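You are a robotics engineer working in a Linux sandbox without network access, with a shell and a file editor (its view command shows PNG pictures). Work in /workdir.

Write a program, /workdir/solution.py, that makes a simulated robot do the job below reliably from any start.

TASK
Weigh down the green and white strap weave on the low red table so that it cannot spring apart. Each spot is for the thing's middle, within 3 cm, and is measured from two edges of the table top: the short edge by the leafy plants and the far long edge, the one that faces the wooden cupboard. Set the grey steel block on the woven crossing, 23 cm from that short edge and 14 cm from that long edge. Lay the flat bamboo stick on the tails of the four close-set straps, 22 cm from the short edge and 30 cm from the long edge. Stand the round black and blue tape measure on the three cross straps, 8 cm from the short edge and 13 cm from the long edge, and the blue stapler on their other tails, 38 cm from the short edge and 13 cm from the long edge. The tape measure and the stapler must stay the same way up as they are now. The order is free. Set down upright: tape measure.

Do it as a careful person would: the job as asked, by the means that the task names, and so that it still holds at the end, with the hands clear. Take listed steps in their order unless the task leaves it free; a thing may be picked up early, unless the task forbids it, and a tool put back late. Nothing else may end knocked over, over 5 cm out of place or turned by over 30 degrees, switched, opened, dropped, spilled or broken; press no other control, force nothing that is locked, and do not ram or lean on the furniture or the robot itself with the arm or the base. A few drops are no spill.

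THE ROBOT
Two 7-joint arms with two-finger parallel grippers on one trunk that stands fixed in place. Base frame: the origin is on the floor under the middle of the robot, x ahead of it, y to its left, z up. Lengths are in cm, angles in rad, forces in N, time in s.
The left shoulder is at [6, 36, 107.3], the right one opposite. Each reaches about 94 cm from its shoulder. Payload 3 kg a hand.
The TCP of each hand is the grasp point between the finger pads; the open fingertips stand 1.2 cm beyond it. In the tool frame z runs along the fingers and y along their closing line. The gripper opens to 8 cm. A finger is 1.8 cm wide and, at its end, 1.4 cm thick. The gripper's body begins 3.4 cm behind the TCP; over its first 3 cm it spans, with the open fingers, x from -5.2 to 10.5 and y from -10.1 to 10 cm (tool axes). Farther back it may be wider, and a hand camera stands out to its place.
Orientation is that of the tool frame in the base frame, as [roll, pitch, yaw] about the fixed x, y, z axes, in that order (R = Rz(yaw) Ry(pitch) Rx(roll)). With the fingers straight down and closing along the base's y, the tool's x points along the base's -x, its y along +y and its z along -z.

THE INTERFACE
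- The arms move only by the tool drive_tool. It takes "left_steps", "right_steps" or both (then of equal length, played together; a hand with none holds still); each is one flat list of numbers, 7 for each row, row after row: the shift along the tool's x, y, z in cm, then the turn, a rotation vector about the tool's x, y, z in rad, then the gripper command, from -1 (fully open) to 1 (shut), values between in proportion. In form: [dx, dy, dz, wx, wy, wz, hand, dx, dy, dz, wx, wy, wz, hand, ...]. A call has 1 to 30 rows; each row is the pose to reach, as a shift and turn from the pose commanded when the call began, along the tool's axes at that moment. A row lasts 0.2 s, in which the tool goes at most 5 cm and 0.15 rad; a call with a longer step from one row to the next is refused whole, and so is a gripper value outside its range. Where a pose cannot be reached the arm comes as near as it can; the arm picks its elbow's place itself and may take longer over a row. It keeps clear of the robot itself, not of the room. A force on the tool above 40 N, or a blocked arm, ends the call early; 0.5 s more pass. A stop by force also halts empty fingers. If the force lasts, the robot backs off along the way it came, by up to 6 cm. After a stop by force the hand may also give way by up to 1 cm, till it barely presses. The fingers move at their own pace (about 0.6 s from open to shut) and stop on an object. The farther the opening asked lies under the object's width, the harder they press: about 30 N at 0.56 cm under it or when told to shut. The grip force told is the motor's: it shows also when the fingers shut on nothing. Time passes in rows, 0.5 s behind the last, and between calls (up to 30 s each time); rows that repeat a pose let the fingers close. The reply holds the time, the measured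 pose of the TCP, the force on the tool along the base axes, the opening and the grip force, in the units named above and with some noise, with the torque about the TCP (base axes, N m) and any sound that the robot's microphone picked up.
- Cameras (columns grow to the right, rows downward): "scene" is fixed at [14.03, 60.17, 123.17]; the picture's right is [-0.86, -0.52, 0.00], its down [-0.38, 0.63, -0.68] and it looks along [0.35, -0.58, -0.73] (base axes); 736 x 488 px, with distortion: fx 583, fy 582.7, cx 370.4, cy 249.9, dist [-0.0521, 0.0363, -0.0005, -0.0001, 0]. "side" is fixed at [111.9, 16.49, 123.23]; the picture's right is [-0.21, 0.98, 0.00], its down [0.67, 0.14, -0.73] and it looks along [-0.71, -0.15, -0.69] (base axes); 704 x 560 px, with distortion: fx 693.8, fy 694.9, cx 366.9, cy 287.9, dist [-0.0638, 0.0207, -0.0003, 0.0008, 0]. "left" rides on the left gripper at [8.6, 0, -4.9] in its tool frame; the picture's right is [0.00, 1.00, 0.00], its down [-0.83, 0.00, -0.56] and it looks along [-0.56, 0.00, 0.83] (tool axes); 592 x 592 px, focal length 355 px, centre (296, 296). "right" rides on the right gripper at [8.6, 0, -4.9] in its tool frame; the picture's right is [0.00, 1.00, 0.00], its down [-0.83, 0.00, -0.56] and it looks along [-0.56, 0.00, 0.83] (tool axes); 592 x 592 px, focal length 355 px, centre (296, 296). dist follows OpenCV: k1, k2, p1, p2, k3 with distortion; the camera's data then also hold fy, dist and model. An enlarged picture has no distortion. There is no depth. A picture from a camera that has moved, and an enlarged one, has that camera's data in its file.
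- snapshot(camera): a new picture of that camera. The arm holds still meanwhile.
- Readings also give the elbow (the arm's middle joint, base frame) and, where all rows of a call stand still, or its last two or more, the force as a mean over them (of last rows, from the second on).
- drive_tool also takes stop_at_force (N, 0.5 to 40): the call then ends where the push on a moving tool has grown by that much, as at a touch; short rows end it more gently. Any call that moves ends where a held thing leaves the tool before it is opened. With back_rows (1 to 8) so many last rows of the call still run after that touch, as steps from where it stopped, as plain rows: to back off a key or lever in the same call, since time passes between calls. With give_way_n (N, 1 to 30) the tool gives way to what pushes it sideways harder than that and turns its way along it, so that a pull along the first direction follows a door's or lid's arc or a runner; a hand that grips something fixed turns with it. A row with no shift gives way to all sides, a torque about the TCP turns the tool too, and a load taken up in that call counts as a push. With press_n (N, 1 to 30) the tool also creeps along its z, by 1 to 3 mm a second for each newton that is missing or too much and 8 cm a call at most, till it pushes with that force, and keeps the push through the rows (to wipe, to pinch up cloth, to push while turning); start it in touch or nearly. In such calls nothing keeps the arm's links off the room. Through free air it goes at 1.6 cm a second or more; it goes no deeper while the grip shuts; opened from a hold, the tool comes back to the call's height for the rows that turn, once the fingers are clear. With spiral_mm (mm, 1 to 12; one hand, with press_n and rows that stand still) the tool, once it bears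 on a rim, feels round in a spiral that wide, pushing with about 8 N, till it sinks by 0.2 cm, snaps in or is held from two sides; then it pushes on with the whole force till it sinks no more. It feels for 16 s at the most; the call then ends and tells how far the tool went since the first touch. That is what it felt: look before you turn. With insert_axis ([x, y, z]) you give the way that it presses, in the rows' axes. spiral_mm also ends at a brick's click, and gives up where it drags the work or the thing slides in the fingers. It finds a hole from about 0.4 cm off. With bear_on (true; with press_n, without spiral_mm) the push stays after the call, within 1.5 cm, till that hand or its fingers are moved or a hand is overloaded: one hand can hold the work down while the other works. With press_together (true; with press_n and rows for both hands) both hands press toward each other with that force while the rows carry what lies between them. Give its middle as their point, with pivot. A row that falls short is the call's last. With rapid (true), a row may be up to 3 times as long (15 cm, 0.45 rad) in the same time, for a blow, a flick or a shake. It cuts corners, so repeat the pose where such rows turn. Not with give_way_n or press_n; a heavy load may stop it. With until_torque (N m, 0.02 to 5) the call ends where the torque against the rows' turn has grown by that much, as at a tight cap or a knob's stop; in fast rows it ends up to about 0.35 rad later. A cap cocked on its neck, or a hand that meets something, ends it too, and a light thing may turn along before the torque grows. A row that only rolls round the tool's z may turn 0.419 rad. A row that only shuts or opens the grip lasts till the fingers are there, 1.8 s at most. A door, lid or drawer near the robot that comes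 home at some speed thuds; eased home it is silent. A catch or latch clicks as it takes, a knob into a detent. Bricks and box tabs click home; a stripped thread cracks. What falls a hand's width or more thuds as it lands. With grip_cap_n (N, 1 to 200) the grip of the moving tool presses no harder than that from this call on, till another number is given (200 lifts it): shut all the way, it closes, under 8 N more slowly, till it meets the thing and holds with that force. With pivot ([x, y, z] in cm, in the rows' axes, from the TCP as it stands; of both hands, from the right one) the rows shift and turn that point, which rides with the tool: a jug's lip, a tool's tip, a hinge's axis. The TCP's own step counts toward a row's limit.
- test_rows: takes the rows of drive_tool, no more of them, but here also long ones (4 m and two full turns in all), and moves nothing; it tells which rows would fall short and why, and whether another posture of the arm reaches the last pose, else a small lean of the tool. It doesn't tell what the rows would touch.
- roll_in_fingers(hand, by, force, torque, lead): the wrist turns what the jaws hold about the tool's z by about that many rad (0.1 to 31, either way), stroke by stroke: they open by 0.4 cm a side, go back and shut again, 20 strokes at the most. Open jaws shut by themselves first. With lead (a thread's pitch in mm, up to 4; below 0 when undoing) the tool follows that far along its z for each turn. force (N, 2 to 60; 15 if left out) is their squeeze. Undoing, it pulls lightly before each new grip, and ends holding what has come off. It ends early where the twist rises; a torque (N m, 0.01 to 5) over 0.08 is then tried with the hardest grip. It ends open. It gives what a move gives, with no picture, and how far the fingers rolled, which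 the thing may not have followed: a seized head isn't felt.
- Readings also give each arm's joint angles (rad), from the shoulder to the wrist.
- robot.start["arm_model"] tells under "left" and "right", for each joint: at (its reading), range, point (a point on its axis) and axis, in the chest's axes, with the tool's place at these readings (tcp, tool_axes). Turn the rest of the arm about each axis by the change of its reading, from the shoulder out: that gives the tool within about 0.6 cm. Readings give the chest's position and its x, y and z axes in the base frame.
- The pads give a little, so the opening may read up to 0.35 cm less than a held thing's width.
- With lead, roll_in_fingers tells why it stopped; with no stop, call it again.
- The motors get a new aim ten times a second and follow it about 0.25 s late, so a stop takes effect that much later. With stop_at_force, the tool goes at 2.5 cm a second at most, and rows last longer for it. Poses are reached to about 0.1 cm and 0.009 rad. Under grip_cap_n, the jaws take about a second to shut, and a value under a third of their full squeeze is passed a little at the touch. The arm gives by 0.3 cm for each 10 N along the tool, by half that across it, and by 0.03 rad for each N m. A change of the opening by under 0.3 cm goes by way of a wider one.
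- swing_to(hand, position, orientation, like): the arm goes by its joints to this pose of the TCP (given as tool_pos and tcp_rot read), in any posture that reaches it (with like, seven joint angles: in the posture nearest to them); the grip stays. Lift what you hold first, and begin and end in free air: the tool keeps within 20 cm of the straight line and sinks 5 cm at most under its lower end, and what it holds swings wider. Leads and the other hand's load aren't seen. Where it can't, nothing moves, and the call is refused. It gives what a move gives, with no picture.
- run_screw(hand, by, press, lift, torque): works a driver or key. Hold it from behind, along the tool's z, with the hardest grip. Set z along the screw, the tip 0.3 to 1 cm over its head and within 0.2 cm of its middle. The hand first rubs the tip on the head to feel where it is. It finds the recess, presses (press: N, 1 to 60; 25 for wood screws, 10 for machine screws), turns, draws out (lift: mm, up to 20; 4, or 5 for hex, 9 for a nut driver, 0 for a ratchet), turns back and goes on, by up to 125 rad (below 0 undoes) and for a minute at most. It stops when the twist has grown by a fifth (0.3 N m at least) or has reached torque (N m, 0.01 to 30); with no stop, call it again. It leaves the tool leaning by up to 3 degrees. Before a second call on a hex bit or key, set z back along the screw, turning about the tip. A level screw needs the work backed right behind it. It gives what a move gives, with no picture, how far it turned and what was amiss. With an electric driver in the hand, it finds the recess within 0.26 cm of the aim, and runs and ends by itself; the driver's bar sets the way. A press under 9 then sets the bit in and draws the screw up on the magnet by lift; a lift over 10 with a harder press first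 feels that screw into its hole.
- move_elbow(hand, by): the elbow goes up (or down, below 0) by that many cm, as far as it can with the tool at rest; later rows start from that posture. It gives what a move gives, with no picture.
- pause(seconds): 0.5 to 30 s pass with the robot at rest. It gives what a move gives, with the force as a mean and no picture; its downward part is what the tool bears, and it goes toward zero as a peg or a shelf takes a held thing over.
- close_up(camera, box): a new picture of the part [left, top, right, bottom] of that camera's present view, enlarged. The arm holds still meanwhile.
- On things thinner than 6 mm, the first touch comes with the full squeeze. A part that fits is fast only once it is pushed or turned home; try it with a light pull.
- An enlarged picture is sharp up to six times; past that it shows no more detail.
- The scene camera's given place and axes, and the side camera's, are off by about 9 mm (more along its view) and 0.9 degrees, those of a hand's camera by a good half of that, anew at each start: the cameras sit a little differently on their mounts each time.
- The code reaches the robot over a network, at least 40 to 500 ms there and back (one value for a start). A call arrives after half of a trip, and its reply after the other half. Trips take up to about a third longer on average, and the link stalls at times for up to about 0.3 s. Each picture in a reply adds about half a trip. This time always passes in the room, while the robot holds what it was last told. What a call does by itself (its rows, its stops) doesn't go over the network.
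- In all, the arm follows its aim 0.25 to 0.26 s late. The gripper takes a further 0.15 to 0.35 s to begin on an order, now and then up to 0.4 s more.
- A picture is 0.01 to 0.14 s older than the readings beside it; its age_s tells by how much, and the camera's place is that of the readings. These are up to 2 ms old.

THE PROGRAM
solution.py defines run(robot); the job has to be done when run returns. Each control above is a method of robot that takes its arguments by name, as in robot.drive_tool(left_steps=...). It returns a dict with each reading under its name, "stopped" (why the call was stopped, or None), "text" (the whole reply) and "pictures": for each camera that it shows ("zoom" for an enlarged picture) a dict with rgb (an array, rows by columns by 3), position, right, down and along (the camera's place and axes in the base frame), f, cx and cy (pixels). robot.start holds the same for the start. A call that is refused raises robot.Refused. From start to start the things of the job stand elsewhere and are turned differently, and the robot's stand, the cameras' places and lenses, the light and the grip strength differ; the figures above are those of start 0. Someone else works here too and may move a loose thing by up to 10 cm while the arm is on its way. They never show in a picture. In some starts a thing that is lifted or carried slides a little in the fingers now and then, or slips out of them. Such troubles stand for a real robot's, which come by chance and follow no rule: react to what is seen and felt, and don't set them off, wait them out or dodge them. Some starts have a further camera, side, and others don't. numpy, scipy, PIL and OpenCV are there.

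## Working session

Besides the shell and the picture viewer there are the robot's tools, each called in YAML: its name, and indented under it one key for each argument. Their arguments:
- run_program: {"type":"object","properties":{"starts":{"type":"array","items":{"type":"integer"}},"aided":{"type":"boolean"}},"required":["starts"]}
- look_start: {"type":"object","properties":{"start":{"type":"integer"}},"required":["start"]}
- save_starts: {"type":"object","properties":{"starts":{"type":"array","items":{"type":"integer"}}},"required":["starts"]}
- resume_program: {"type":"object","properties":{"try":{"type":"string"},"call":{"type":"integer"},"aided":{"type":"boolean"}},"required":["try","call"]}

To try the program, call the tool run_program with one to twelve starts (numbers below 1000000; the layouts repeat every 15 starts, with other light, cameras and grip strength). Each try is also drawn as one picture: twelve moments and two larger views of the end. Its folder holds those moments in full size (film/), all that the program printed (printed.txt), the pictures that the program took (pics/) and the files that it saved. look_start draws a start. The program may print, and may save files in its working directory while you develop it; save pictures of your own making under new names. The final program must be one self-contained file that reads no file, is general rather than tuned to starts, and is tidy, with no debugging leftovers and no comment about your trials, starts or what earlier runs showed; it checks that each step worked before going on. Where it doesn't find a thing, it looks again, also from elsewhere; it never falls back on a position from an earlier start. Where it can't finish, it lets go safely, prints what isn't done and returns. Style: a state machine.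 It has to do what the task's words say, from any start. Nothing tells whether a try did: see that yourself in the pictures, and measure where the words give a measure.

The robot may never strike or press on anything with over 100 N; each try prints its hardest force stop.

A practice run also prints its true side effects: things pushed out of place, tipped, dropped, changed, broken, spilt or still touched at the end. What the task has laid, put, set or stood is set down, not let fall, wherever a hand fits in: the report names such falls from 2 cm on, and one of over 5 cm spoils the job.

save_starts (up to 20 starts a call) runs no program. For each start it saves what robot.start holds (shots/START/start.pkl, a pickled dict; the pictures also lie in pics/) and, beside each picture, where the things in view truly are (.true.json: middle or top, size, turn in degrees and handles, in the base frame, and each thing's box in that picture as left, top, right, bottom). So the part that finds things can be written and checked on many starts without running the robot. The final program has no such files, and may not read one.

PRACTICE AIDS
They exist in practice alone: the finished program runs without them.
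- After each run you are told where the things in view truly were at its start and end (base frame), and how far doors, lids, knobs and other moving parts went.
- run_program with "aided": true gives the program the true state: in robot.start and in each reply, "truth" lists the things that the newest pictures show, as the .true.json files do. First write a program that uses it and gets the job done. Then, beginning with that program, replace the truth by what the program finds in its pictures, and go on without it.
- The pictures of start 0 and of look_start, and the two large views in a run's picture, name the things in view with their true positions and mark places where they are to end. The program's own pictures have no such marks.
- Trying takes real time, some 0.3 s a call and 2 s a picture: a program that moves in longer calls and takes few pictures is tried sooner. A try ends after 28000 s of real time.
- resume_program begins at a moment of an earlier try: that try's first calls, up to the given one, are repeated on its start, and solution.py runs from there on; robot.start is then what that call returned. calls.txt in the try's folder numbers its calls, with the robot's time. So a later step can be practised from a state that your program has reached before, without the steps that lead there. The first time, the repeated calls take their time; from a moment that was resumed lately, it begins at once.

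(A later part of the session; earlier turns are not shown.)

```bash
cd /workdir && ls && wc -l parts/*.py dev.py && cat parts/00_head.py parts/05_things.py parts/10_view.py
```

```text
carve.py
data.py
dev.py
lib0.py
mk.sh
mont.py
my
ov.py
parts
pics
runs
shots
sol.py
solution.py
start0
t_cal.py
t_col.py
t_find.py
t_plan.py
tab.py
   37 parts/00_head.py
  103 parts/05_things.py
  229 parts/10_view.py
  229 parts/20_find.py
  257 parts/30_plan.py
   80 parts/40_arm.py
  243 parts/50_job.py
   48 dev.py
 1226 total
"""Weigh down the strap weave on the low red table with four things.

The hand cameras survey the table and calibrate themselves on the straps. A
state machine then plans, grasps, carries, sets down and checks one thing at a
time. Lengths are in cm, angles in rad, and places in the robot's base frame.
"""
import itertools
from dataclasses import dataclass, field, replace
from enum import Enum, auto

import cv2
import numpy as np
from scipy.ndimage import map_coordinates
from scipy.optimize import least_squares, minimize
from scipy.spatial.transform import Rotation

HANDS = ("left", "right")
UP = np.array([0.0, 0.0, 1.0])


# ---------------------------------------------------------------- geometry

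def turn(yaw):
    """Rotation about the vertical."""
    c, s = np.cos(yaw), np.sin(yaw)
    return np.array([[c, -s, 0.0], [s, c, 0.0], [0.0, 0.0, 1.0]])


def wrap(angle, period=2 * np.pi):
    return (angle + period / 2) % period - period / 2


def tool_axes(yaw, tilt=0.0):
    """Fingers down and closing across the direction yaw, leaning by tilt."""
    lean = Rotation.from_rotvec([0.0, tilt, 0.0]).as_matrix()
    return turn(yaw) @ np.diag([-1.0, 1.0, -1.0]) @ lean


# ------------------------------------------------------------------ things

def prism(profile, half_width):
    """Corner points of a side profile (length, height) given some width."""
    return np.array([(a, side * half_width, z) for a, z in profile for side in (-1, 1)], float)


def arch(middle, radius, start=0.0, end=np.pi):
    return [(middle[0] + radius * np.cos(a), middle[1] + radius * np.sin(a))
            for a in np.linspace(start, end, 11)]


@dataclass(frozen=True, eq=False)
class Kind:
    """A thing's shape and looks; its own x is its length, and z is 0 at its foot."""
    name: str
    size: tuple
    figure: np.ndarray      # corners of the convex part by which it is recognised
    colours: dict           # how much each colour class speaks for that part
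    spot: tuple             # from the plants' edge and from the far edge
    lengthwise: bool        # whether it ends along the table, or across it
    balance: float          # where along its length it is best held
    leeway: float           # how far from there it may be held
    grip_heights: tuple     # of the TCP over its foot, best first
    grip_width: float
    weight: float


TAPE = Kind(
    "tape measure", (7.2, 3.4, 6.7),
    np.vstack([prism([(-3.4, 0), (3.4, 0), (3.6, 2.5), (2.6, 6.0)] + arch((-0.2, 3.3), 3.3), 1.35),
               prism(arch((-0.2, 3.3), 2.7, 0, 2 * np.pi), 1.62)]),
    {"dark": 1, "blue": 1, "pale": 0.4}, (8, 13), False, 0.0, 0.8, (4.2,), 3.2, 2.0)
STAPLER = Kind(
    "stapler", (15.0, 3.8, 6.0),
    np.vstack([prism([(-6.1, 4.7), (-6.1, 5.4), (-2, 5.2), (3, 4.5), (6.7, 3.7), (6.7, 3.0)], 1.62),
               prism([(-6.7, 4.8), (-6.7, 5.6), (-4, 6.0), (0, 5.7), (4, 5.0), (7.2, 3.9), (7.1, 3.1)], 0.8)]),
    {"blue": 1}, (38, 13), False, 0.5, 5.0, (4.1,), 3.3, 2.5)
BLOCK = Kind(
    "steel block", (12.0, 4.0, 2.5), prism([(-6, 2.45), (6, 2.45)], 2.0),
    {"pale": 1, "dark": 0.8}, (23, 14), True, 0.0, 1.6, (1.7, 2.2), 4.0, 9.2)
STICK = Kind(
    "bamboo stick", (18.0, 2.2, 0.7),
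    np.vstack([prism([(a, 0.4), (a, 0.7)], half) for a, half in ((-8.95, 0.78), (7, 1.1), (9, 0.5))]),
    {"tan": 1}, (22, 30), True, 0.0, 6.0, (1.3,), 1.9, 0.2)
KINDS = (TAPE, BLOCK, STAPLER, STICK)


@dataclass(frozen=True, eq=False)
class Thing:
    kind: Kind
    foot: np.ndarray        # the middle of its underside
    yaw: float

    def to_world(self, points):
        return np.asarray(points, float) @ turn(self.yaw).T + self.foot

    def box(self, margin=0.0):
        length, width, height = self.kind.size
        end = length / 2 + margin
        return self.to_world(prism([(-end, 0), (-end, height), (end, height), (end, 0)], width / 2 + margin))


@dataclass
class Table:
    corner: np.ndarray      # on the top, where the plants' edge meets the far edge
    axes: np.ndarray        # rows: away from the plants, and away from the far edge
    size: np.ndarray
    straps: tuple = None    # a grid, and the share of strap in each of its cells

    @property
    def height(self):
        return self.corner[2]

    @property
    def yaw(self):
        return np.arctan2(self.axes[0, 1], self.axes[0, 0])

    def to_world(self, spots):
        return self.corner + np.asarray(spots, float) @ self.axes

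    def to_spot(self, points):
        return (np.asarray(points) - self.corner) @ self.axes.T

    def inset(self, points):
        """How far within the top's edges the points lie."""
        spots = self.to_spot(points)
        return np.minimum(spots, self.size - spots).min(-1)

    def outline(self, margin=0.0):
        return self.to_world(np.array([(0, 0), (1, 0), (1, 1), (0, 1)]) * (self.size - 2 * margin) + margin)

    def strap_share(self, points):
        grid, share = self.straps
        return float(map_coordinates(share, grid.index(points).T, order=1).mean())

    def goal(self, kind):
        return Thing(kind, self.to_world(kind.spot), self.yaw + (0.0 if kind.lengthwise else np.pi / 2))

    def miss(self, thing):
        return float(np.linalg.norm(self.to_spot(thing.foot) - thing.kind.spot))


# ---------------------------------------------------------------- pictures

@dataclass
class Grid:
    """A level raster; its rows run along x and its columns along y."""
    origin: np.ndarray
    shape: tuple
    cell: float

    @classmethod
    def around(cls, middle, reach, cell):
        reach = np.broadcast_to(np.asarray(reach, float), 2)
        return cls(np.asarray(middle[:2]) - reach, tuple((2 * reach / cell).astype(int) + 1), cell)

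    def place(self, index):
        return self.origin + np.asarray(index) * self.cell

    def index(self, place):
        return (np.asarray(place)[..., :2] - self.origin) / self.cell


@dataclass(eq=False)
class Camera:
    """What has been learnt of a hand camera: its mount's shift and turn, and its colour cast."""
    mount: np.ndarray = field(default_factory=lambda: np.zeros(6))
    whites: list = field(default_factory=list)

    def balanced(self, rgb):
        """The picture with the white shanks of the opened fingers made neutral."""
        height, width = rgb.shape[:2]
        strip = rgb[int(0.92 * height):int(0.95 * height)]
        shanks = np.hstack([strip[:, int(a * width):int((a + 0.035) * width)] for a in (0.05, 0.915)])
        white = np.median(shanks, (0, 1)) + 1
        self.whites.append(white / white.mean())
        return rgb / np.clip(np.median(self.whites, 0), 0.85, 1.15).astype(np.float32)


class View:
    """A picture of a hand camera, taken with the fingers open."""

    def __init__(self, camera, picture):
        self.camera = camera
        self.rgb = np.ascontiguousarray(picture["rgb"], np.uint8)
        self.told_position = np.array(picture["position"], float)
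        self.told_axes = np.array([picture["right"], picture["down"], picture["along"]], float)
        f = picture["f"]
        self.lens = np.array([[f, 0, picture["cx"]], [0, picture.get("fy", f), picture["cy"]], [0, 0, 1.0]])
        if picture.get("dist") is not None:
            self.rgb = cv2.undistort(self.rgb, self.lens, np.array(picture["dist"], float))
        self.lens[:2, 2] -= 0.5
        self.open_sight = self._past_the_fingers()
        self.colours = colour_classes(camera.balanced(self.rgb))

    def _past_the_fingers(self):
        """1 where the opened fingers cannot hide the scene."""
        height, width = self.rgb.shape[:2]
        mask = np.ones((height, width), np.float32)
        finger = np.array([(0, 0.81), (0.13, 0.66), (0.33, 0.66), (0.33, 0.91), (0.18, 1), (0, 1)])
        for outline in (finger, (1, 0) + finger * (-1, 1)):
            cv2.fillPoly(mask, [np.int32(outline * (width, height))], 0)
        return mask

    def frame(self, mount=None):
        mount = self.camera.mount if mount is None else mount
        axes = Rotation.from_rotvec(mount[3:]).as_matrix() @ self.told_axes
        return self.told_position + mount[:3] @ self.told_axes, axes

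    def matrix(self, mount=None):
        position, axes = self.frame(mount)
        return self.lens @ np.c_[axes, -axes @ position]

    def project(self, points):
        return project(self.matrix(), points)

    def on_plane(self, height):
        """Where each pixel's ray meets the level plane at that height (far off if it doesn't)."""
        position, axes = self.frame()
        rows, columns = np.indices(self.rgb.shape[:2])
        rays = np.dstack([columns, rows, np.ones(rows.shape)]) @ (np.linalg.inv(self.lens).T @ axes)
        return position + rays * (height - position[2]) / np.minimum(rays[..., 2:], -1e-3)

    def from_above(self, image, grid, height):
        """The image as it falls on the level plane at that height."""
        to_world = np.array([[0, grid.cell, grid.origin[0]], [grid.cell, 0, grid.origin[1]],
                             [0, 0, height], [0, 0, 1]])
        warp = self.matrix() @ to_world
        flat = cv2.warpPerspective(image, warp, grid.shape[::-1],
                                   flags=cv2.INTER_LINEAR | cv2.WARP_INVERSE_MAP)
        rows, columns = np.ogrid[:grid.shape[0], :grid.shape[1]]
        flat[warp[2, 0] * columns + warp[2, 1] * rows + warp[2, 2] < 1.0] = 0
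        return flat


def project(matrix, points):
    seen = np.asarray(points, float) @ matrix[:, :3].T + matrix[:, 3]
    return seen[..., :2] / np.maximum(seen[..., 2:], 0.5)


def ramp(value, low, high):
    return np.clip((value - low) / (high - low), 0.0, 1.0)


def colour_classes(rgb):
    """How much each pixel looks like each material, from 0 to 1."""
    r, g, b = cv2.split(cv2.GaussianBlur(rgb, (0, 0), 0.7) + 8)
    warm, yellow = np.log(r / g), np.log(g / b)
    light = (r + g + b) / 3
    red = ramp(warm, 0.22, 0.42) * (1 - ramp(yellow, 0.14, 0.28))
    green = ramp(-warm, 0.2, 0.4) * ramp(yellow, -0.1, 0.0)
    blue = ramp(-yellow, 0.1, 0.24) * ramp(-warm, -0.1, 0.02)
    tan = ramp(yellow, 0.14, 0.28) * ramp(warm, -0.02, 0.06) * ramp(light, 60, 85)
    plain = np.clip(1 - red - green - blue - tan, 0, 1)
    pale = ramp(light, 95, 125)
    leaf = ramp(yellow, 0.25, 0.4) * ramp(-warm, -0.05, 0.03)
    return {"red": red, "green": green, "blue": blue, "tan": tan, "leaf": leaf,
            "pale": plain * pale, "dark": plain * (1 - pale)}


# ------------------------------------------------------------- calibration

WORKSPACE = ((55.0, 0.0), (45.0, 55.0))
STRAP_THICKNESS = 0.1


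def red_from_above(views, grid, height):
    """Per view, the red of the table on a level plane, and where that view reaches."""
    return (np.array([v.from_above(v.colours["red"] * v.open_sight, grid, height) for v in views]),
            np.array([v.from_above(v.open_sight, grid, height) for v in views]))


def rough_table_height(views):
    """The level at which the views agree best about where the red is."""
    grid = Grid.around(*WORKSPACE, 0.5)
    heights = np.arange(30.0, min(v.told_position[2] for v in views) - 10)

    def agreement(height):
        red, seen = red_from_above(views, grid, height)
        both = (red.sum(0) ** 2 - (red ** 2).sum(0)).sum()
        either = (red.sum(0) * seen.sum(0) - (red * seen).sum(0)).sum()
        return both / (either + 1)

    return max(heights, key=agreement)


def match_marks(views, height, search):
    """Pixels (marks, views, 2) of corners on the table, NaN where a view misses one."""
    grid = Grid.around(*WORKSPACE, 0.1)
    half, reach = 11, int(search / grid.cell)
    flats = [v.from_above(v.rgb, grid, height) for v in views]
    reds, seens = red_from_above(views, grid, height)
    wide = np.ones((2 * half + 3,) * 2, np.uint8)
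    usable = [cv2.erode(np.uint8(seen > 0.99), wide, borderValue=0) for seen in seens]
    tracks = []
    for source, flat in enumerate(flats):
        near_red = np.uint8(cv2.blur(reds[source], (41, 41)) > 0.25) * usable[source]
        corners = cv2.goodFeaturesToTrack(flat[..., 1], 60, 0.004, 10, mask=near_red, blockSize=7)
        for column, row in ([] if corners is None else corners[:, 0].astype(int)):
            patch = flat[row - half:row + half + 1, column - half:column + half + 1]
            track = np.full((len(views), 2), np.nan)
            for i, other in enumerate(flats):
                spot = (row, column) if i == source else find_patch(other, patch, row, column, reach)
                if spot is not None and usable[i][int(spot[0]), int(spot[1])]:
                    track[i] = views[i].project([*grid.place(spot), height])
            if np.isfinite(track[:, 0]).sum() >= 3:
                tracks.append(track)
    return np.array(tracks).reshape(-1, len(views), 2)


def find_patch(image, patch, row, column, reach):
    """Row and column of the one clear match of the patch near a place, or None."""
    half = len(patch) // 2
    top, left = max(row - half - reach, 0), max(column - half - reach, 0)
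    window = image[top:row + half + reach + 1, left:column + half + reach + 1]
    likeness = cv2.matchTemplate(window, patch, cv2.TM_CCOEFF_NORMED)
    r, c = np.unravel_index(likeness.argmax(), likeness.shape)
    if likeness[r, c] < 0.85 or not (0 < r < likeness.shape[0] - 1 and 0 < c < likeness.shape[1] - 1):
        return None
    around = likeness[r - 1:r + 2, c - 1:c + 2].astype(float)
    likeness[max(r - 4, 0):r + 5, max(c - 4, 0):c + 5] = 0
    if likeness.max() > around[1, 1] - 0.03:
        return None
    slope = np.array([around[2, 1] - around[0, 1], around[1, 2] - around[1, 0]]) / 2
    cross = (around[2, 2] + around[0, 0] - around[0, 2] - around[2, 0]) / 4
    bend = np.array([[np.diff(around[:, 1], 2)[0], cross], [cross, np.diff(around[1], 2)[0]]])
    step = np.clip(-np.linalg.pinv(bend) @ slope, -1, 1)
    return top + half + r + step[0], left + half + c + step[1]


def triangulate(matrices, tracks):
    """The marks' places, and by how many pixels each sighting misses its mark."""
    seen = np.isfinite(tracks[..., 0])
    pixels = np.nan_to_num(tracks)
    lines = (pixels[..., None] * matrices[:, None, 2] - matrices[:, :2]) * seen[..., None, None]
    lines = lines.reshape(len(tracks), -1, 4)
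    normal = np.einsum("nki,nkj->nij", lines, lines)
    marks = -np.linalg.solve(normal[:, :3, :3], normal[:, :3, 3:])[..., 0]
    misses = np.stack([project(matrix, marks) for matrix in matrices], 1) - pixels
    return marks, misses * seen[..., None]


def calibrate(views):
    """Fit both cameras' mounts to marks on the table; gives the table's height, or None."""
    cameras = list(dict.fromkeys(view.camera for view in views))
    spread = np.tile([0.5] * 3 + [0.009] * 3, len(cameras))

    def solve(values, tracks):
        trial = dict(zip(cameras, np.split(values * spread, len(cameras))))
        return triangulate(np.array([v.matrix(trial[v.camera]) for v in views]), tracks)

    height, values = rough_table_height(views), np.zeros(len(spread))
    for search, tolerances in ((3.0, (12.0, 4.0, 2.0)), (0.8, (1.5, 1.0))):
        tracks = match_marks(views, height, search)
        for tolerance in tolerances:
            if len(tracks) < 20:
                return None
            values = least_squares(lambda x: np.r_[solve(x, tracks)[1].ravel(), 0.5 * x], values,
                                   loss="soft_l1", f_scale=0.4).x
            marks, misses = solve(values, tracks)
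            good = np.abs(misses).max((1, 2)) < tolerance
            tracks, marks = tracks[good], marks[good]
        if len(tracks) < 20:
            return None
        for camera, mount in zip(cameras, np.split(values * spread, len(cameras))):
            camera.mount = mount
        levels = marks[np.abs(marks[:, 2] - np.median(marks[:, 2])) < 1.0, 2]
        height = np.percentile(levels, 20)
    return float(height) - STRAP_THICKNESS
```

```bash
cd /workdir && cat parts/20_find.py
```

```text
# ------------------------------------------------------------------ finding

def silhouette(view, matrix, points):
    """The outline in the picture of the convex body with these corners, cut off behind the lens."""
    ahead = points @ matrix[2, :3] + matrix[2, 3] > 1.0
    if ahead.sum() < 3:
        return np.zeros((3, 2))
    pixels = np.clip(project(matrix, points[ahead]), -4 * len(view.rgb), 5 * len(view.rgb))
    return cv2.convexHull(pixels.astype(np.float32))[:, 0].astype(float)


def paint(view, points):
    """A mask of the convex body with these corners."""
    mask = np.zeros(view.rgb.shape[:2], np.float32)
    return cv2.fillConvexPoly(mask, np.int32(np.round(silhouette(view, view.matrix(), points))), 1)


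class Evidence:
    """What one view says for (+1) and against (-1) a body, summed quickly within outlines."""

    def __init__(self, view, likeness, weight):
        self.view, self.matrix = view, view.matrix()
        self.votes, self.weight = (2 * likeness - 1) * weight, weight
        self.sums = [np.cumsum(np.pad(image, 1), 1, dtype=float) for image in (self.votes, weight)]

    def within(self, points, what=0):
        """The votes (what=0) or the visible area (what=1) within the body's outline."""
        outline = silhouette(self.view, self.matrix, points)
        outline = np.vstack([outline, outline[:1]])
        lengths = np.r_[0, np.cumsum(np.hypot(*np.diff(outline, axis=0).T))]
        stations = np.union1d(lengths, np.linspace(0, lengths[-1], 200))
        x, y = (np.interp(stations, lengths, outline[:, i]) for i in (0, 1))
        middles = [(y[1:] + y[:-1]) / 2 + 1, (x[1:] + x[:-1]) / 2 + 0.5]
        return map_coordinates(self.sums[what], middles, order=1, mode="nearest") @ np.diff(y)

    def full_area(self, points):
        return cv2.contourArea(silhouette(self.view, self.matrix, points).astype(np.float32))


def climb(score, start, steps):
    """The nearest peak of a score."""
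    start = np.asarray(start, float)
    simplex = np.vstack([np.zeros(len(start)), np.eye(len(start))])
    found = minimize(lambda x: -score(start + x * steps), simplex[0], method="Nelder-Mead",
                     options={"initial_simplex": simplex, "xatol": 0.02, "fatol": np.inf, "maxfev": 400})
    return start + found.x * steps, -found.fun


def mean_from_above(views, images, weights, grid, height):
    """The weighted mean of per-view images on a level plane, and the sum of the weights."""
    total = sum(v.from_above(image * weight, grid, height) for v, image, weight in zip(views, images, weights))
    cover = sum(v.from_above(weight, grid, height) for v, weight in zip(views, weights))
    return total / np.maximum(cover, 0.2), cover


def find_table(views, height):
    """The red top's rectangle, with the plants' short edge and the far long edge told apart."""
    grid = Grid.around(*WORKSPACE, 0.25)
    sights = [v.open_sight for v in views]
    red, cover = mean_from_above(views, [v.colours["red"] for v in views], sights, grid, height)
    mask = cv2.morphologyEx(np.uint8(red > 0.5), cv2.MORPH_OPEN, np.ones((7, 7), np.uint8))
    mask = cv2.morphologyEx(mask, cv2.MORPH_CLOSE, np.ones((45, 45), np.uint8))
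    count, labels, stats, _ = cv2.connectedComponentsWithStats(mask)
    if count < 2:
        return None
    cells = np.argwhere(labels == 1 + stats[1:, cv2.CC_STAT_AREA].argmax())
    middle, size, degrees = cv2.minAreaRect(grid.place(cells).astype(np.float32))
    yaw = np.radians(degrees) + (np.pi / 2 if size[0] < size[1] else 0.0)

    def table(x, y, yaw, length, width, side=1):
        across = turn(yaw)[:, 1] * -np.sign(turn(yaw)[:2, 1] @ (x, y))
        axes, size = np.array([side * turn(yaw)[:, 0], across]), np.array([length, width])
        return Table(np.array([x, y, height]) - size / 2 @ axes, axes, size)

    evidence = [Evidence(v, v.colours["red"], v.open_sight) for v in views]
    best = np.array([*middle, yaw, max(size), min(size)])
    for steps in ([0.5, 0.5, 0.015, -1, -1], [0.2, 0.2, 0.005, 0.3, 0.3]):
        best, _ = climb(lambda x: sum(e.within(table(*x).outline()) for e in evidence), best, np.array(steps))
    leaves, _ = mean_from_above(views, [v.colours["leaf"] for v in views], sights, grid, height)

    def leafiness(candidate):
        beyond = list(itertools.product(np.arange(-22, -4, 0.5), np.arange(0, candidate.size[1], 0.5)))
        return map_coordinates(leaves, grid.index(candidate.to_world(beyond)).T, order=0).mean()

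    found = max((table(*best, side) for side in (1, -1)), key=leafiness)
    corners = found.outline(-2.0)
    rim = np.linspace(corners, np.roll(corners, 1, 0), 30)
    in_sight = map_coordinates(cover, grid.index(rim).T, order=1) > 0.5
    holds_spots = all(found.inset(found.to_world(kind.spot)) > 5 for kind in KINDS)
    found.debug = [leafiness(table(*best, side)) for side in (1, -1)], in_sight.mean(1)
    return found if holds_spots and in_sight.mean(1).min() > 0.5 else None


def map_straps(views, table, things):
    grid = Grid.around(*WORKSPACE, 0.25)
    bare = [v.open_sight * over_table(v, table) * clear_of(v, things) for v in views]
    straps = [v.colours["green"] + v.colours["pale"] for v in views]
    return grid, ramp(mean_from_above(views, straps, bare, grid, table.height)[0], 0.3, 0.7)


def over_table(view, table):
    """1 where the table top is the background."""
    return np.float32(table.inset(view.on_plane(table.height)) > 0.4)


def clear_of(view, things):
    """1 where the picture shows none of these things."""
    mask = np.ones(view.rgb.shape[:2], np.float32)
    for thing in things:
        mask *= 1 - paint(view, thing.box(0.1))
    return mask


def gather_evidence(kind, views, table, others):
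    """Greys count only against the red top; other things' places count as unknown."""
    evidence = []
    for view in views:
        likeness = sum(share * view.colours[name] for name, share in kind.colours.items())
        weight = view.open_sight * clear_of(view, others)
        if "dark" in kind.colours:
            weight = weight * over_table(view, table)
        evidence.append(Evidence(view, likeness, weight))
    return evidence


def rough_places(kind, evidence, table, count=3):
    """The best few matches of the figure's plan view, anywhere on the table."""
    grid = Grid.around(table.to_world(table.size / 2), table.size.max() / 2 + 10, 0.4)
    level = table.height + np.percentile(kind.figure[:, 2], 60)
    votes, cover = mean_from_above([e.view for e in evidence], [np.sign(e.votes) for e in evidence],
                                   [e.weight for e in evidence], grid, level)
    cells = grid.place(np.stack(np.indices(grid.shape), -1))
    on_table = table.inset(np.dstack([cells, np.zeros(grid.shape)])) > -0.5
    half = np.ptp(kind.figure[:, :2], axis=0) / 2
    offsets = np.stack(np.mgrid[-28:29, -28:29], -1) * grid.cell
    yaws, scores = np.arange(0, np.pi, np.pi / 24), []
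    for yaw in yaws:
        beyond = (np.abs(offsets @ turn(yaw)[:2, :2]) - half).max(-1)
        inner, ring = beyond <= 0, (beyond > 0.3) & (beyond < 1.5)
        kernel = inner / inner.sum() - 0.3 * ring / ring.sum()
        scores.append(np.where(on_table, cv2.filter2D(votes, -1, kernel.astype(np.float32)), -1))
    scores, places = np.array(scores), []
    for _ in range(count):
        i, row, column = np.unravel_index(scores.argmax(), scores.shape)
        if scores[i, row, column] < 0.15:
            break
        places.append(Thing(kind, np.array([*cells[row, column], table.height]), yaws[i]))
        scores[:, np.linalg.norm(cells - cells[row, column], axis=-1) < kind.size[0] / 3] = -1
    return places


def refine(thing, evidence):
    """The thing moved to where its figure best covers its colours, and the votes it gets there."""
    def moved(shift):
        return replace(thing, foot=thing.to_world([shift[0], shift[1], 0]), yaw=thing.yaw + shift[2])

    def votes(shift):
        figure = moved(shift).to_world(thing.kind.figure)
        return sum(e.within(figure) for e in evidence)

    shift = np.zeros(3)
    for scale in (1.0, 0.4):
        shift, total = climb(votes, shift, scale * np.array([0.6, 0.4, 0.8 / thing.kind.size[0]]))
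    return moved(shift), total


def judge(thing, evidence):
    """The figure's mean vote, its lead over the rim around it, and how many views' worth of it is seen."""
    figure = thing.kind.figure
    inner = thing.to_world(figure)
    outer = thing.to_world(figure + np.sign(figure - figure.mean(0)) * (0.8, 0.8, 0))
    votes, area, wide_votes, wide_area = (
        sum(e.within(body, what) for e in evidence) for body in (inner, outer) for what in (0, 1))
    fill = votes / max(area, 1.0)
    seen = sum(e.within(inner, 1) / max(e.full_area(inner), 1.0) for e in evidence)
    return fill, fill - (wide_votes - votes) / max(wide_area - area, 1.0), seen


def convincing(fill, lead, seen):
    return fill > 0.6 and lead > 0.6 and seen > 0.4


def find_thing(kind, views, table, others, guesses=None):
    """The thing near one of the guesses, or else anywhere on the table; None if it isn't seen."""
    evidence = gather_evidence(kind, views, table, others)
    best, best_mark = None, 0.0
    for guess in guesses or rough_places(kind, evidence, table):
        flips = (0.0,) if guesses or kind is BLOCK else (0.0, np.pi)
        thing, _ = max((refine(replace(guess, yaw=guess.yaw + flip), evidence) for flip in flips),
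                       key=lambda found: found[1])
        fill, lead, seen = judge(thing, evidence)
        LOG.append((kind.name, thing.foot[:2].round(1), round(fill, 2), round(lead, 2), round(seen, 1)))
        if convincing(fill, lead, seen) and fill + lead > best_mark:
            best, best_mark = thing, fill + lead
    return best


LOG = []


def find_things(views, table):
    """Every thing that the views show; the tall and plainly coloured ones first, as they hide the rest."""
    things = {}
    for kind in (STAPLER, TAPE, BLOCK, STICK):
        thing = find_thing(kind, views, table, things.values())
        if thing:
            things[kind] = thing
    return things


def hides(other, thing, view):
    """Whether the other thing may stand between the camera and the thing."""
    eye = view.frame()[0]
    nearer = np.linalg.norm((other.foot - eye)[:2]) < np.linalg.norm((thing.foot - eye)[:2]) + thing.kind.size[0] / 2
    return nearer and other.kind.size[2] > 1


def is_gone(thing, things, views, table):
    """Whether the views show the thing's place well, and none shows the thing there."""
    fills = []
    for view in views:
        in_front = [other for other in things.values() if other is not thing and hides(other, thing, view)]
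        fill, _, seen = judge(thing, gather_evidence(thing.kind, [view], table, in_front))
        if seen > 0.5:
            fills.append(fill)
    LOG.append(("gone?", thing.kind.name, np.round(fills, 2)))
    return bool(fills) and max(fills) < 0.2
```

```bash
cd /workdir && cat parts/30_plan.py parts/40_arm.py
```

```text
# ----------------------------------------------------------------- planning

FULL_GAP = 8.0
FINGERTIP = 1.2         # beyond the TCP
CARRY_LIFT = 3.0        # clears the curled-up strap ends
GOOD_ENOUGH = 1.5       # from its spot; the task allows 3
ROLL_MARGIN = 0.35      # kept from the limits of the last joint


class Reach:
    """Where one arm can hold its fingers straight down, from the robot's own arm model."""

    def __init__(self, start, hand):
        model = start["arm_model"][hand]
        joints = np.array(model["point"])
        self.side = 1.0 if hand == "left" else -1.0
        self.shoulder = np.array(start["chest position"]) + joints[0] @ np.array(start["chest axes"])
        self.length = np.linalg.norm(joints[3] - joints[0]) + np.linalg.norm(joints[5] - joints[3])
        self.wrist_aside = np.linalg.norm(np.cross(joints[6] - joints[5], model["axis"][6]))
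        self.wrist_up = abs((np.array(model["tcp"]) - joints[5]) @ model["axis"][6])
        self.roll_range = model["range"][6]
        self.out_of_reach = []

    def bearing(self, position):
        away = position - self.shoulder
        return np.arctan2(away[1], away[0])

    def roll(self, position, yaw):
        """About the last joint's angle."""
        middle = np.mean(self.roll_range)
        return middle + wrap(self.side * (yaw - self.bearing(position)) - middle)

    def unwound(self, position, yaw):
        """The same yaw, counted so that turning to it keeps the last joint in its range."""
        return self.bearing(position) + self.side * self.roll(position, yaw)

    def strain(self, position, yaw=None):
        """0 for an easy pose, more near the arm's limits, infinite beyond them."""
        out = np.linalg.norm((position - self.shoulder)[:2])
        slack = self.length - np.hypot(out - self.wrist_aside, position[2] + self.wrist_up - self.shoulder[2])
        strain = max(0.0, 1 - slack / 5) + max(0.0, (32 - out) / 3)
        if yaw is None:
            return strain if slack > 1.3 else np.inf
        roll = self.roll(position, yaw)
        room = min(roll - self.roll_range[0], self.roll_range[1] - roll)
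        refused = any(np.linalg.norm((position - p)[:2]) < 3 and abs(wrap(yaw - y)) < 0.5
                      for p, y in self.out_of_reach)
        return strain + max(0.0, 1 - room) if slack > 1.3 and room > ROLL_MARGIN and not refused else np.inf


@dataclass(frozen=True)
class Grip:
    """Where the TCP sits on a thing, and the hand's yaw against the thing's."""
    along: float
    height: float
    twist: float

    def pose(self, thing):
        return thing.to_world([self.along, 0, self.height]), thing.yaw + self.twist


@dataclass(frozen=True, eq=False)
class Move:
    hand: str
    grip: Grip
    thing: Thing
    target: Thing
    cost: float


def hand_boxes(gap):
    """Low and high corners, in the tool frame, of the gripper's body and of its tapering fingers."""
    boxes = [((-5.2, -10.1, -40), (10.5, 10.1, -3.4))]
    for depth, thickness in ((FINGERTIP, 1.75), (0.0, 2.25), (-1.5, 2.7)):
        boxes.append(((-1.05, -gap / 2 - thickness, -40), (1.05, gap / 2 + thickness, depth)))
    return np.array(boxes)


def held_box(kind, grip):
    length, width, _ = kind.size
    middle = -grip.along * -np.cos(grip.twist)
    return np.array([((middle - length / 2, -width / 2, -40), (middle + length / 2, width / 2, grip.height))])


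def top_points(thing):
    length, width, height = thing.kind.size
    along, across = (np.linspace(-side / 2, side / 2, int(side) + 2) for side in (length, width))
    return thing.to_world([(a, b, height) for a in along for b in across])


def obstacles(table, others):
    """Points on top of the other things, and along the plants."""
    plants = table.to_world([(-6.5, v) for v in np.arange(-10, table.size[1] + 10, 2.0)]) + 12 * UP
    return np.vstack([plants] + [top_points(thing) for thing in others])


def clearance(boxes, position, yaw, points):
    local = ((points - position) @ (turn(yaw) * (-1, 1, -1)))[:, None]
    return np.maximum(boxes[:, 0] - local, local - boxes[:, 1]).max(-1).min()


def free_gap(grip, thing, points):
    """The widest useful opening that fits beside the thing, and the cost of being cramped."""
    for margin, room, cost in ((1.0, 0.6, 0.0), (0.7, 0.35, 0.7), (0.45, 0.2, 2.5)):
        gap = thing.kind.grip_width + 2 * margin
        if clearance(hand_boxes(gap), *grip.pose(thing), points) > room:
            return gap, cost
    return None, np.inf


def grips(kind):
    """Every way to hold this kind of thing, with how much worse than the best it is."""
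    for shift in np.linspace(-kind.leeway, kind.leeway, 13 if kind.leeway > 2 else 5):
        for rank, height in enumerate(kind.grip_heights):
            for twist in (0.0, np.pi):
                yield Grip(kind.balance + shift, height, twist), abs(shift) * (0.1 + 0.2 * kind.weight) + rank


class Planner:
    """Chooses the order, the hand, the grip and the way, and rests a thing on the way if it has to."""

    def __init__(self, table, reaches):
        self.table, self.reaches = table, reaches

    def placed(self, thing):
        return self.table.miss(thing) < GOOD_ENOUGH

    def next_move(self, things):
        """The first move of the shortest plan that ends with everything on its spot, or None."""
        for rests in range(3):
            plan = self._search(things, rests, set())
            if plan:
                return plan[0]
        moves = (self.best_move(t, self.table.goal(t.kind), things) for t in things.values() if not self.placed(t))
        return next(filter(None, moves), None)

    def _search(self, things, rests, dead_ends):
        todo = [things[kind] for kind in KINDS if kind in things and not self.placed(things[kind])]
        key = (rests, *(tuple(np.round(thing.foot)) for thing in things.values()))
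        if not todo:
            return []
        if key in dead_ends:
            return None
        direct = ((self.best_move(thing, self.table.goal(thing.kind), things), 0) for thing in todo)
        aside = ((move, 1) for thing in (todo if rests else []) for move in self._resting_moves(thing, things))
        for move, spent in itertools.chain(direct, aside):
            if move:
                later = self._search({**things, move.thing.kind: move.target}, rests - spent, dead_ends)
                if later is not None:
                    return [move] + later
        dead_ends.add(key)
        return None

    def _resting_moves(self, thing, things):
        """Moves to a few free places from where one hand can take the thing on to its spot."""
        table, kind = self.table, thing.kind
        goal = table.goal(kind)
        others = [other for other in things.values() if other.kind is not kind]
        taken = np.vstack([top_points(other) for other in others] + [[table.corner]])
        wanted = np.vstack([top_points(table.goal(k)) for k in KINDS if k is not kind])
        outline = np.array([((-kind.size[0] / 2, -kind.size[1] / 2, -40), (kind.size[0] / 2, kind.size[1] / 2, 40))])
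        options = []
        for spot in itertools.product(*(np.arange(4, side - 3, 2.0) for side in table.size)):
            foot = table.to_world(spot)
            strain = sum(min(r.strain(foot + UP) + r.strain(end.foot + UP) for r in self.reaches.values())
                         for end in (thing, goal))
            if not np.isfinite(strain) or np.linalg.norm(foot - thing.foot) < 3:
                continue
            for yaw in (table.yaw, table.yaw + np.pi / 2):
                rest = Thing(kind, foot, yaw)
                room = clearance(outline, foot, yaw, taken)
                if room > 2 and table.inset(rest.box()).min() > 2:
                    way = np.linalg.norm(foot - thing.foot) + np.linalg.norm(goal.foot - foot)
                    cost = (0.1 * way + 2 * strain + 0.4 * max(0, 6 - room) + abs(np.sin(yaw - goal.yaw))
                            + 0.5 * max(0, 3 - clearance(outline, foot, yaw, wanted))
                            + 4 * table.strap_share(top_points(rest)))
                    options.append((cost, rest))
        tried = []
        for _, rest in sorted(options, key=lambda option: option[0]):
            if len(tried) < 5 and all(np.linalg.norm(rest.foot - foot) > 5 for foot in tried):
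                tried.append(rest.foot)
                yield self.best_move(thing, rest, things)

    def best_move(self, thing, target, things, hands=HANDS, twist=None):
        """The easiest way for one hand to bring the thing to the target, either end first; or None."""
        kind = thing.kind
        points = obstacles(self.table, [other for other in things.values() if other.kind is not kind])
        if clearance(held_box(kind, Grip(0.0, 0.0, 0.0)), target.foot, target.yaw, points) < 0.5:
            return None
        best = None
        for grip, cost in sorted(grips(kind), key=lambda option: option[1]):
            if best and cost >= best.cost:
                break
            if twist not in (None, grip.twist):
                continue
            cost += free_gap(grip, thing, points)[1] + self._strap_risk(grip, thing)
            for end in (target, replace(target, yaw=target.yaw + np.pi)) if np.isfinite(cost) else ():
                cramped = free_gap(grip, end, points)[1]
                for hand in hands:
                    reach, poses = self.reaches[hand], (grip.pose(thing), grip.pose(end))
                    total = (cost + cramped + sum(reach.strain(*pose) for pose in poses)
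                             + 0.3 * abs(reach.unwound(*poses[0]) - reach.unwound(*poses[1]))
                             + 0.15 * sum(abs(reach.roll(*pose) + 0.5) for pose in poses))
                    if total < (best.cost if best else np.inf):
                        best = Move(hand, grip, thing, end, total)
        return best

    def _strap_risk(self, grip, thing):
        """Fingertips that close just over the top might pinch a strap."""
        if grip.height - FINGERTIP > 0.4:
            return 0.0
        swept = [(grip.along + a, side * b, 0) for a in np.linspace(-1.3, 1.3, 7)
                 for b in np.linspace(1.4, 3.2, 5) for side in (-1, 1)]
        return 8 * self.table.strap_share(thing.to_world(swept))

    def route(self, move, things):
        """Poses from over the thing to over its target: low round the others, or else above them."""
        kind, reach = move.thing.kind, self.reaches[move.hand]
        others = [other for other in things.values() if other.kind is not kind]
        points = obstacles(self.table, others)
        boxes = np.vstack([hand_boxes(kind.grip_width), held_box(kind, move.grip)])
        (start, first), (end, last) = ((p, reach.unwound(p, yaw))
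                                       for p, yaw in map(move.grip.pose, (move.thing, move.target)))
        spots = itertools.product(*(np.arange(5, side - 4, 3.0) for side in self.table.size))
        vias = [self.table.to_world(spot) + move.grip.height * UP for spot in spots]
        vias = [(start + end) / 2] + [via for via in vias if np.isfinite(reach.strain(via))]
        vias.sort(key=lambda via: np.linalg.norm(via - start) + np.linalg.norm(via - end))
        turnings = ((0.5, 0.5), (0, 0), (1, 1), (0, 1)) if abs(last - first) > 0.2 else ((0.5, 0.5),)

        def free(poses, room):
            ends = [min(clearance(boxes, *pose, points) - 0.1, room) for pose in (poses[0], poses[-1])]
            for position, yaw in between(poses, 1.5, 0.15):
                needed = min(room, *(gap + 0.15 * np.linalg.norm(position - pose[0])
                                     for gap, pose in zip(ends, (poses[0], poses[-1]))))
                if clearance(boxes, position, yaw, points) < max(needed, 0.1):
                    return False
            return True

        lifts = sorted({CARRY_LIFT} | {max(CARRY_LIFT, other.kind.size[2] + 1.6) for other in others})
        for lift in lifts:
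            for via, shares in itertools.product(vias[:120], turnings):
                poses = [(start, first), *((via, first + s * (last - first)) for s in shares), (end, last)]
                poses = [(position + lift * UP, yaw) for position, yaw in poses]
                if free(poses, 1.4):
                    return poses
        return [(start + lifts[-1] * UP, first), (end + lifts[-1] * UP, last)]


def between(poses, step, swing):
    """Poses (a position and any angles) along the given ones, at most a step and a swing apart."""
    for (start, *first), (end, *last) in zip(poses, poses[1:]):
        change = np.subtract(last, first)
        count = int(np.ceil(max(np.linalg.norm(end - start) / step, np.linalg.norm(change) / swing) - 1e-9))
        for share in np.arange(1, count + 1) / max(count, 1):
            yield (start + share * (end - start), *(first + share * change))


# -------------------------------------------------------------------- arms

class Arm:
    """One arm: what it was last told, and what it last reported."""

    def __init__(self, robot, hand):
        self.robot, self.hand = robot, hand
        self.reach, self.camera = Reach(robot.start, hand), Camera()
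        self.reply, self.gap_asked = robot.start, FULL_GAP
        self.adopt_measured_pose()

    def reading(self, name):
        return np.array(self.reply[f"{self.hand}_{name}"], float)

    @property
    def position(self):
        return self.reading("tool_pos")

    @property
    def gap(self):
        return float(self.reading("finger_gap"))

    def adopt_measured_pose(self):
        self.axes = Rotation.from_euler("xyz", self.reading("tcp_rot")).as_matrix()
        yaw = np.arctan2(-self.axes[0, 1], self.axes[1, 1])
        tilt = np.arcsin(self.axes[2, 0])
        self.aim = (self.position, self.reach.unwound(self.position, yaw), tilt)

    def pose(self, position, yaw, tilt=0.0):
        position = np.asarray(position, float)
        return position, self.reach.unwound(position, yaw), tilt

    def rows(self, poses):
        """Poses as the flat list of rows that the robot takes."""
        rows = [[*(position - self.aim[0]) @ self.axes,
                 *Rotation.from_matrix(self.axes.T @ tool_axes(yaw, tilt)).as_rotvec(),
                 1 - 2 * self.gap_asked / FULL_GAP] for position, yaw, tilt in poses]
        return [float(value) for row in rows for value in row]

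    def can_reach(self, poses):
        steps = self.rows(list(between([self.aim, *poses], 60.0, 1.2)))
        return "would fall short" not in self.robot.test_rows(**{f"{self.hand}_steps": steps})["text"]

    def go(self, *poses, step=4.0, swing=0.13, **options):
        """Move through the poses; gives why the robot stopped, or None."""
        return drive({self: list(between([self.aim, *poses], step, swing)) or [poses[-1]]}, **options)

    def go_to_height(self, height, **options):
        position, yaw, tilt = self.aim
        return self.go((np.array([*position[:2], height]), yaw, tilt), **options)

    def set_gap(self, gap):
        self.gap_asked = float(np.clip(gap, 0.0, FULL_GAP))
        return drive({self: [self.aim] * 2})

    def load(self):
        """The weight that hangs on the tool at rest."""
        self.reply = self.robot.pause(seconds=0.5)
        return -float(self.reading("force")[2])

    def look(self):
        return View(self.camera, self.robot.snapshot(camera=self.hand)["pictures"][self.hand])


def drive(ways, **options):
    """Play one list of poses for each of the arms, together; gives why the robot stopped, or None."""
    for first in range(0, max(map(len, ways.values())), 22):
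        count = min(22, max(map(len, ways.values())) - first)
        parts = {arm: (poses + poses[-1:] * (first + count))[first:first + count] for arm, poses in ways.items()}
        robot = next(iter(ways)).robot
        reply = robot.drive_tool(**{f"{arm.hand}_steps": arm.rows(part) for arm, part in parts.items()}, **options)
        for arm, part in parts.items():
            arm.reply, arm.aim, arm.axes = reply, part[-1], tool_axes(*part[-1][1:])
            if reply["stopped"] or np.linalg.norm(arm.position - arm.aim[0]) > 0.8:
                arm.adopt_measured_pose()
        if reply["stopped"]:
            return reply["stopped"]
    return None
```

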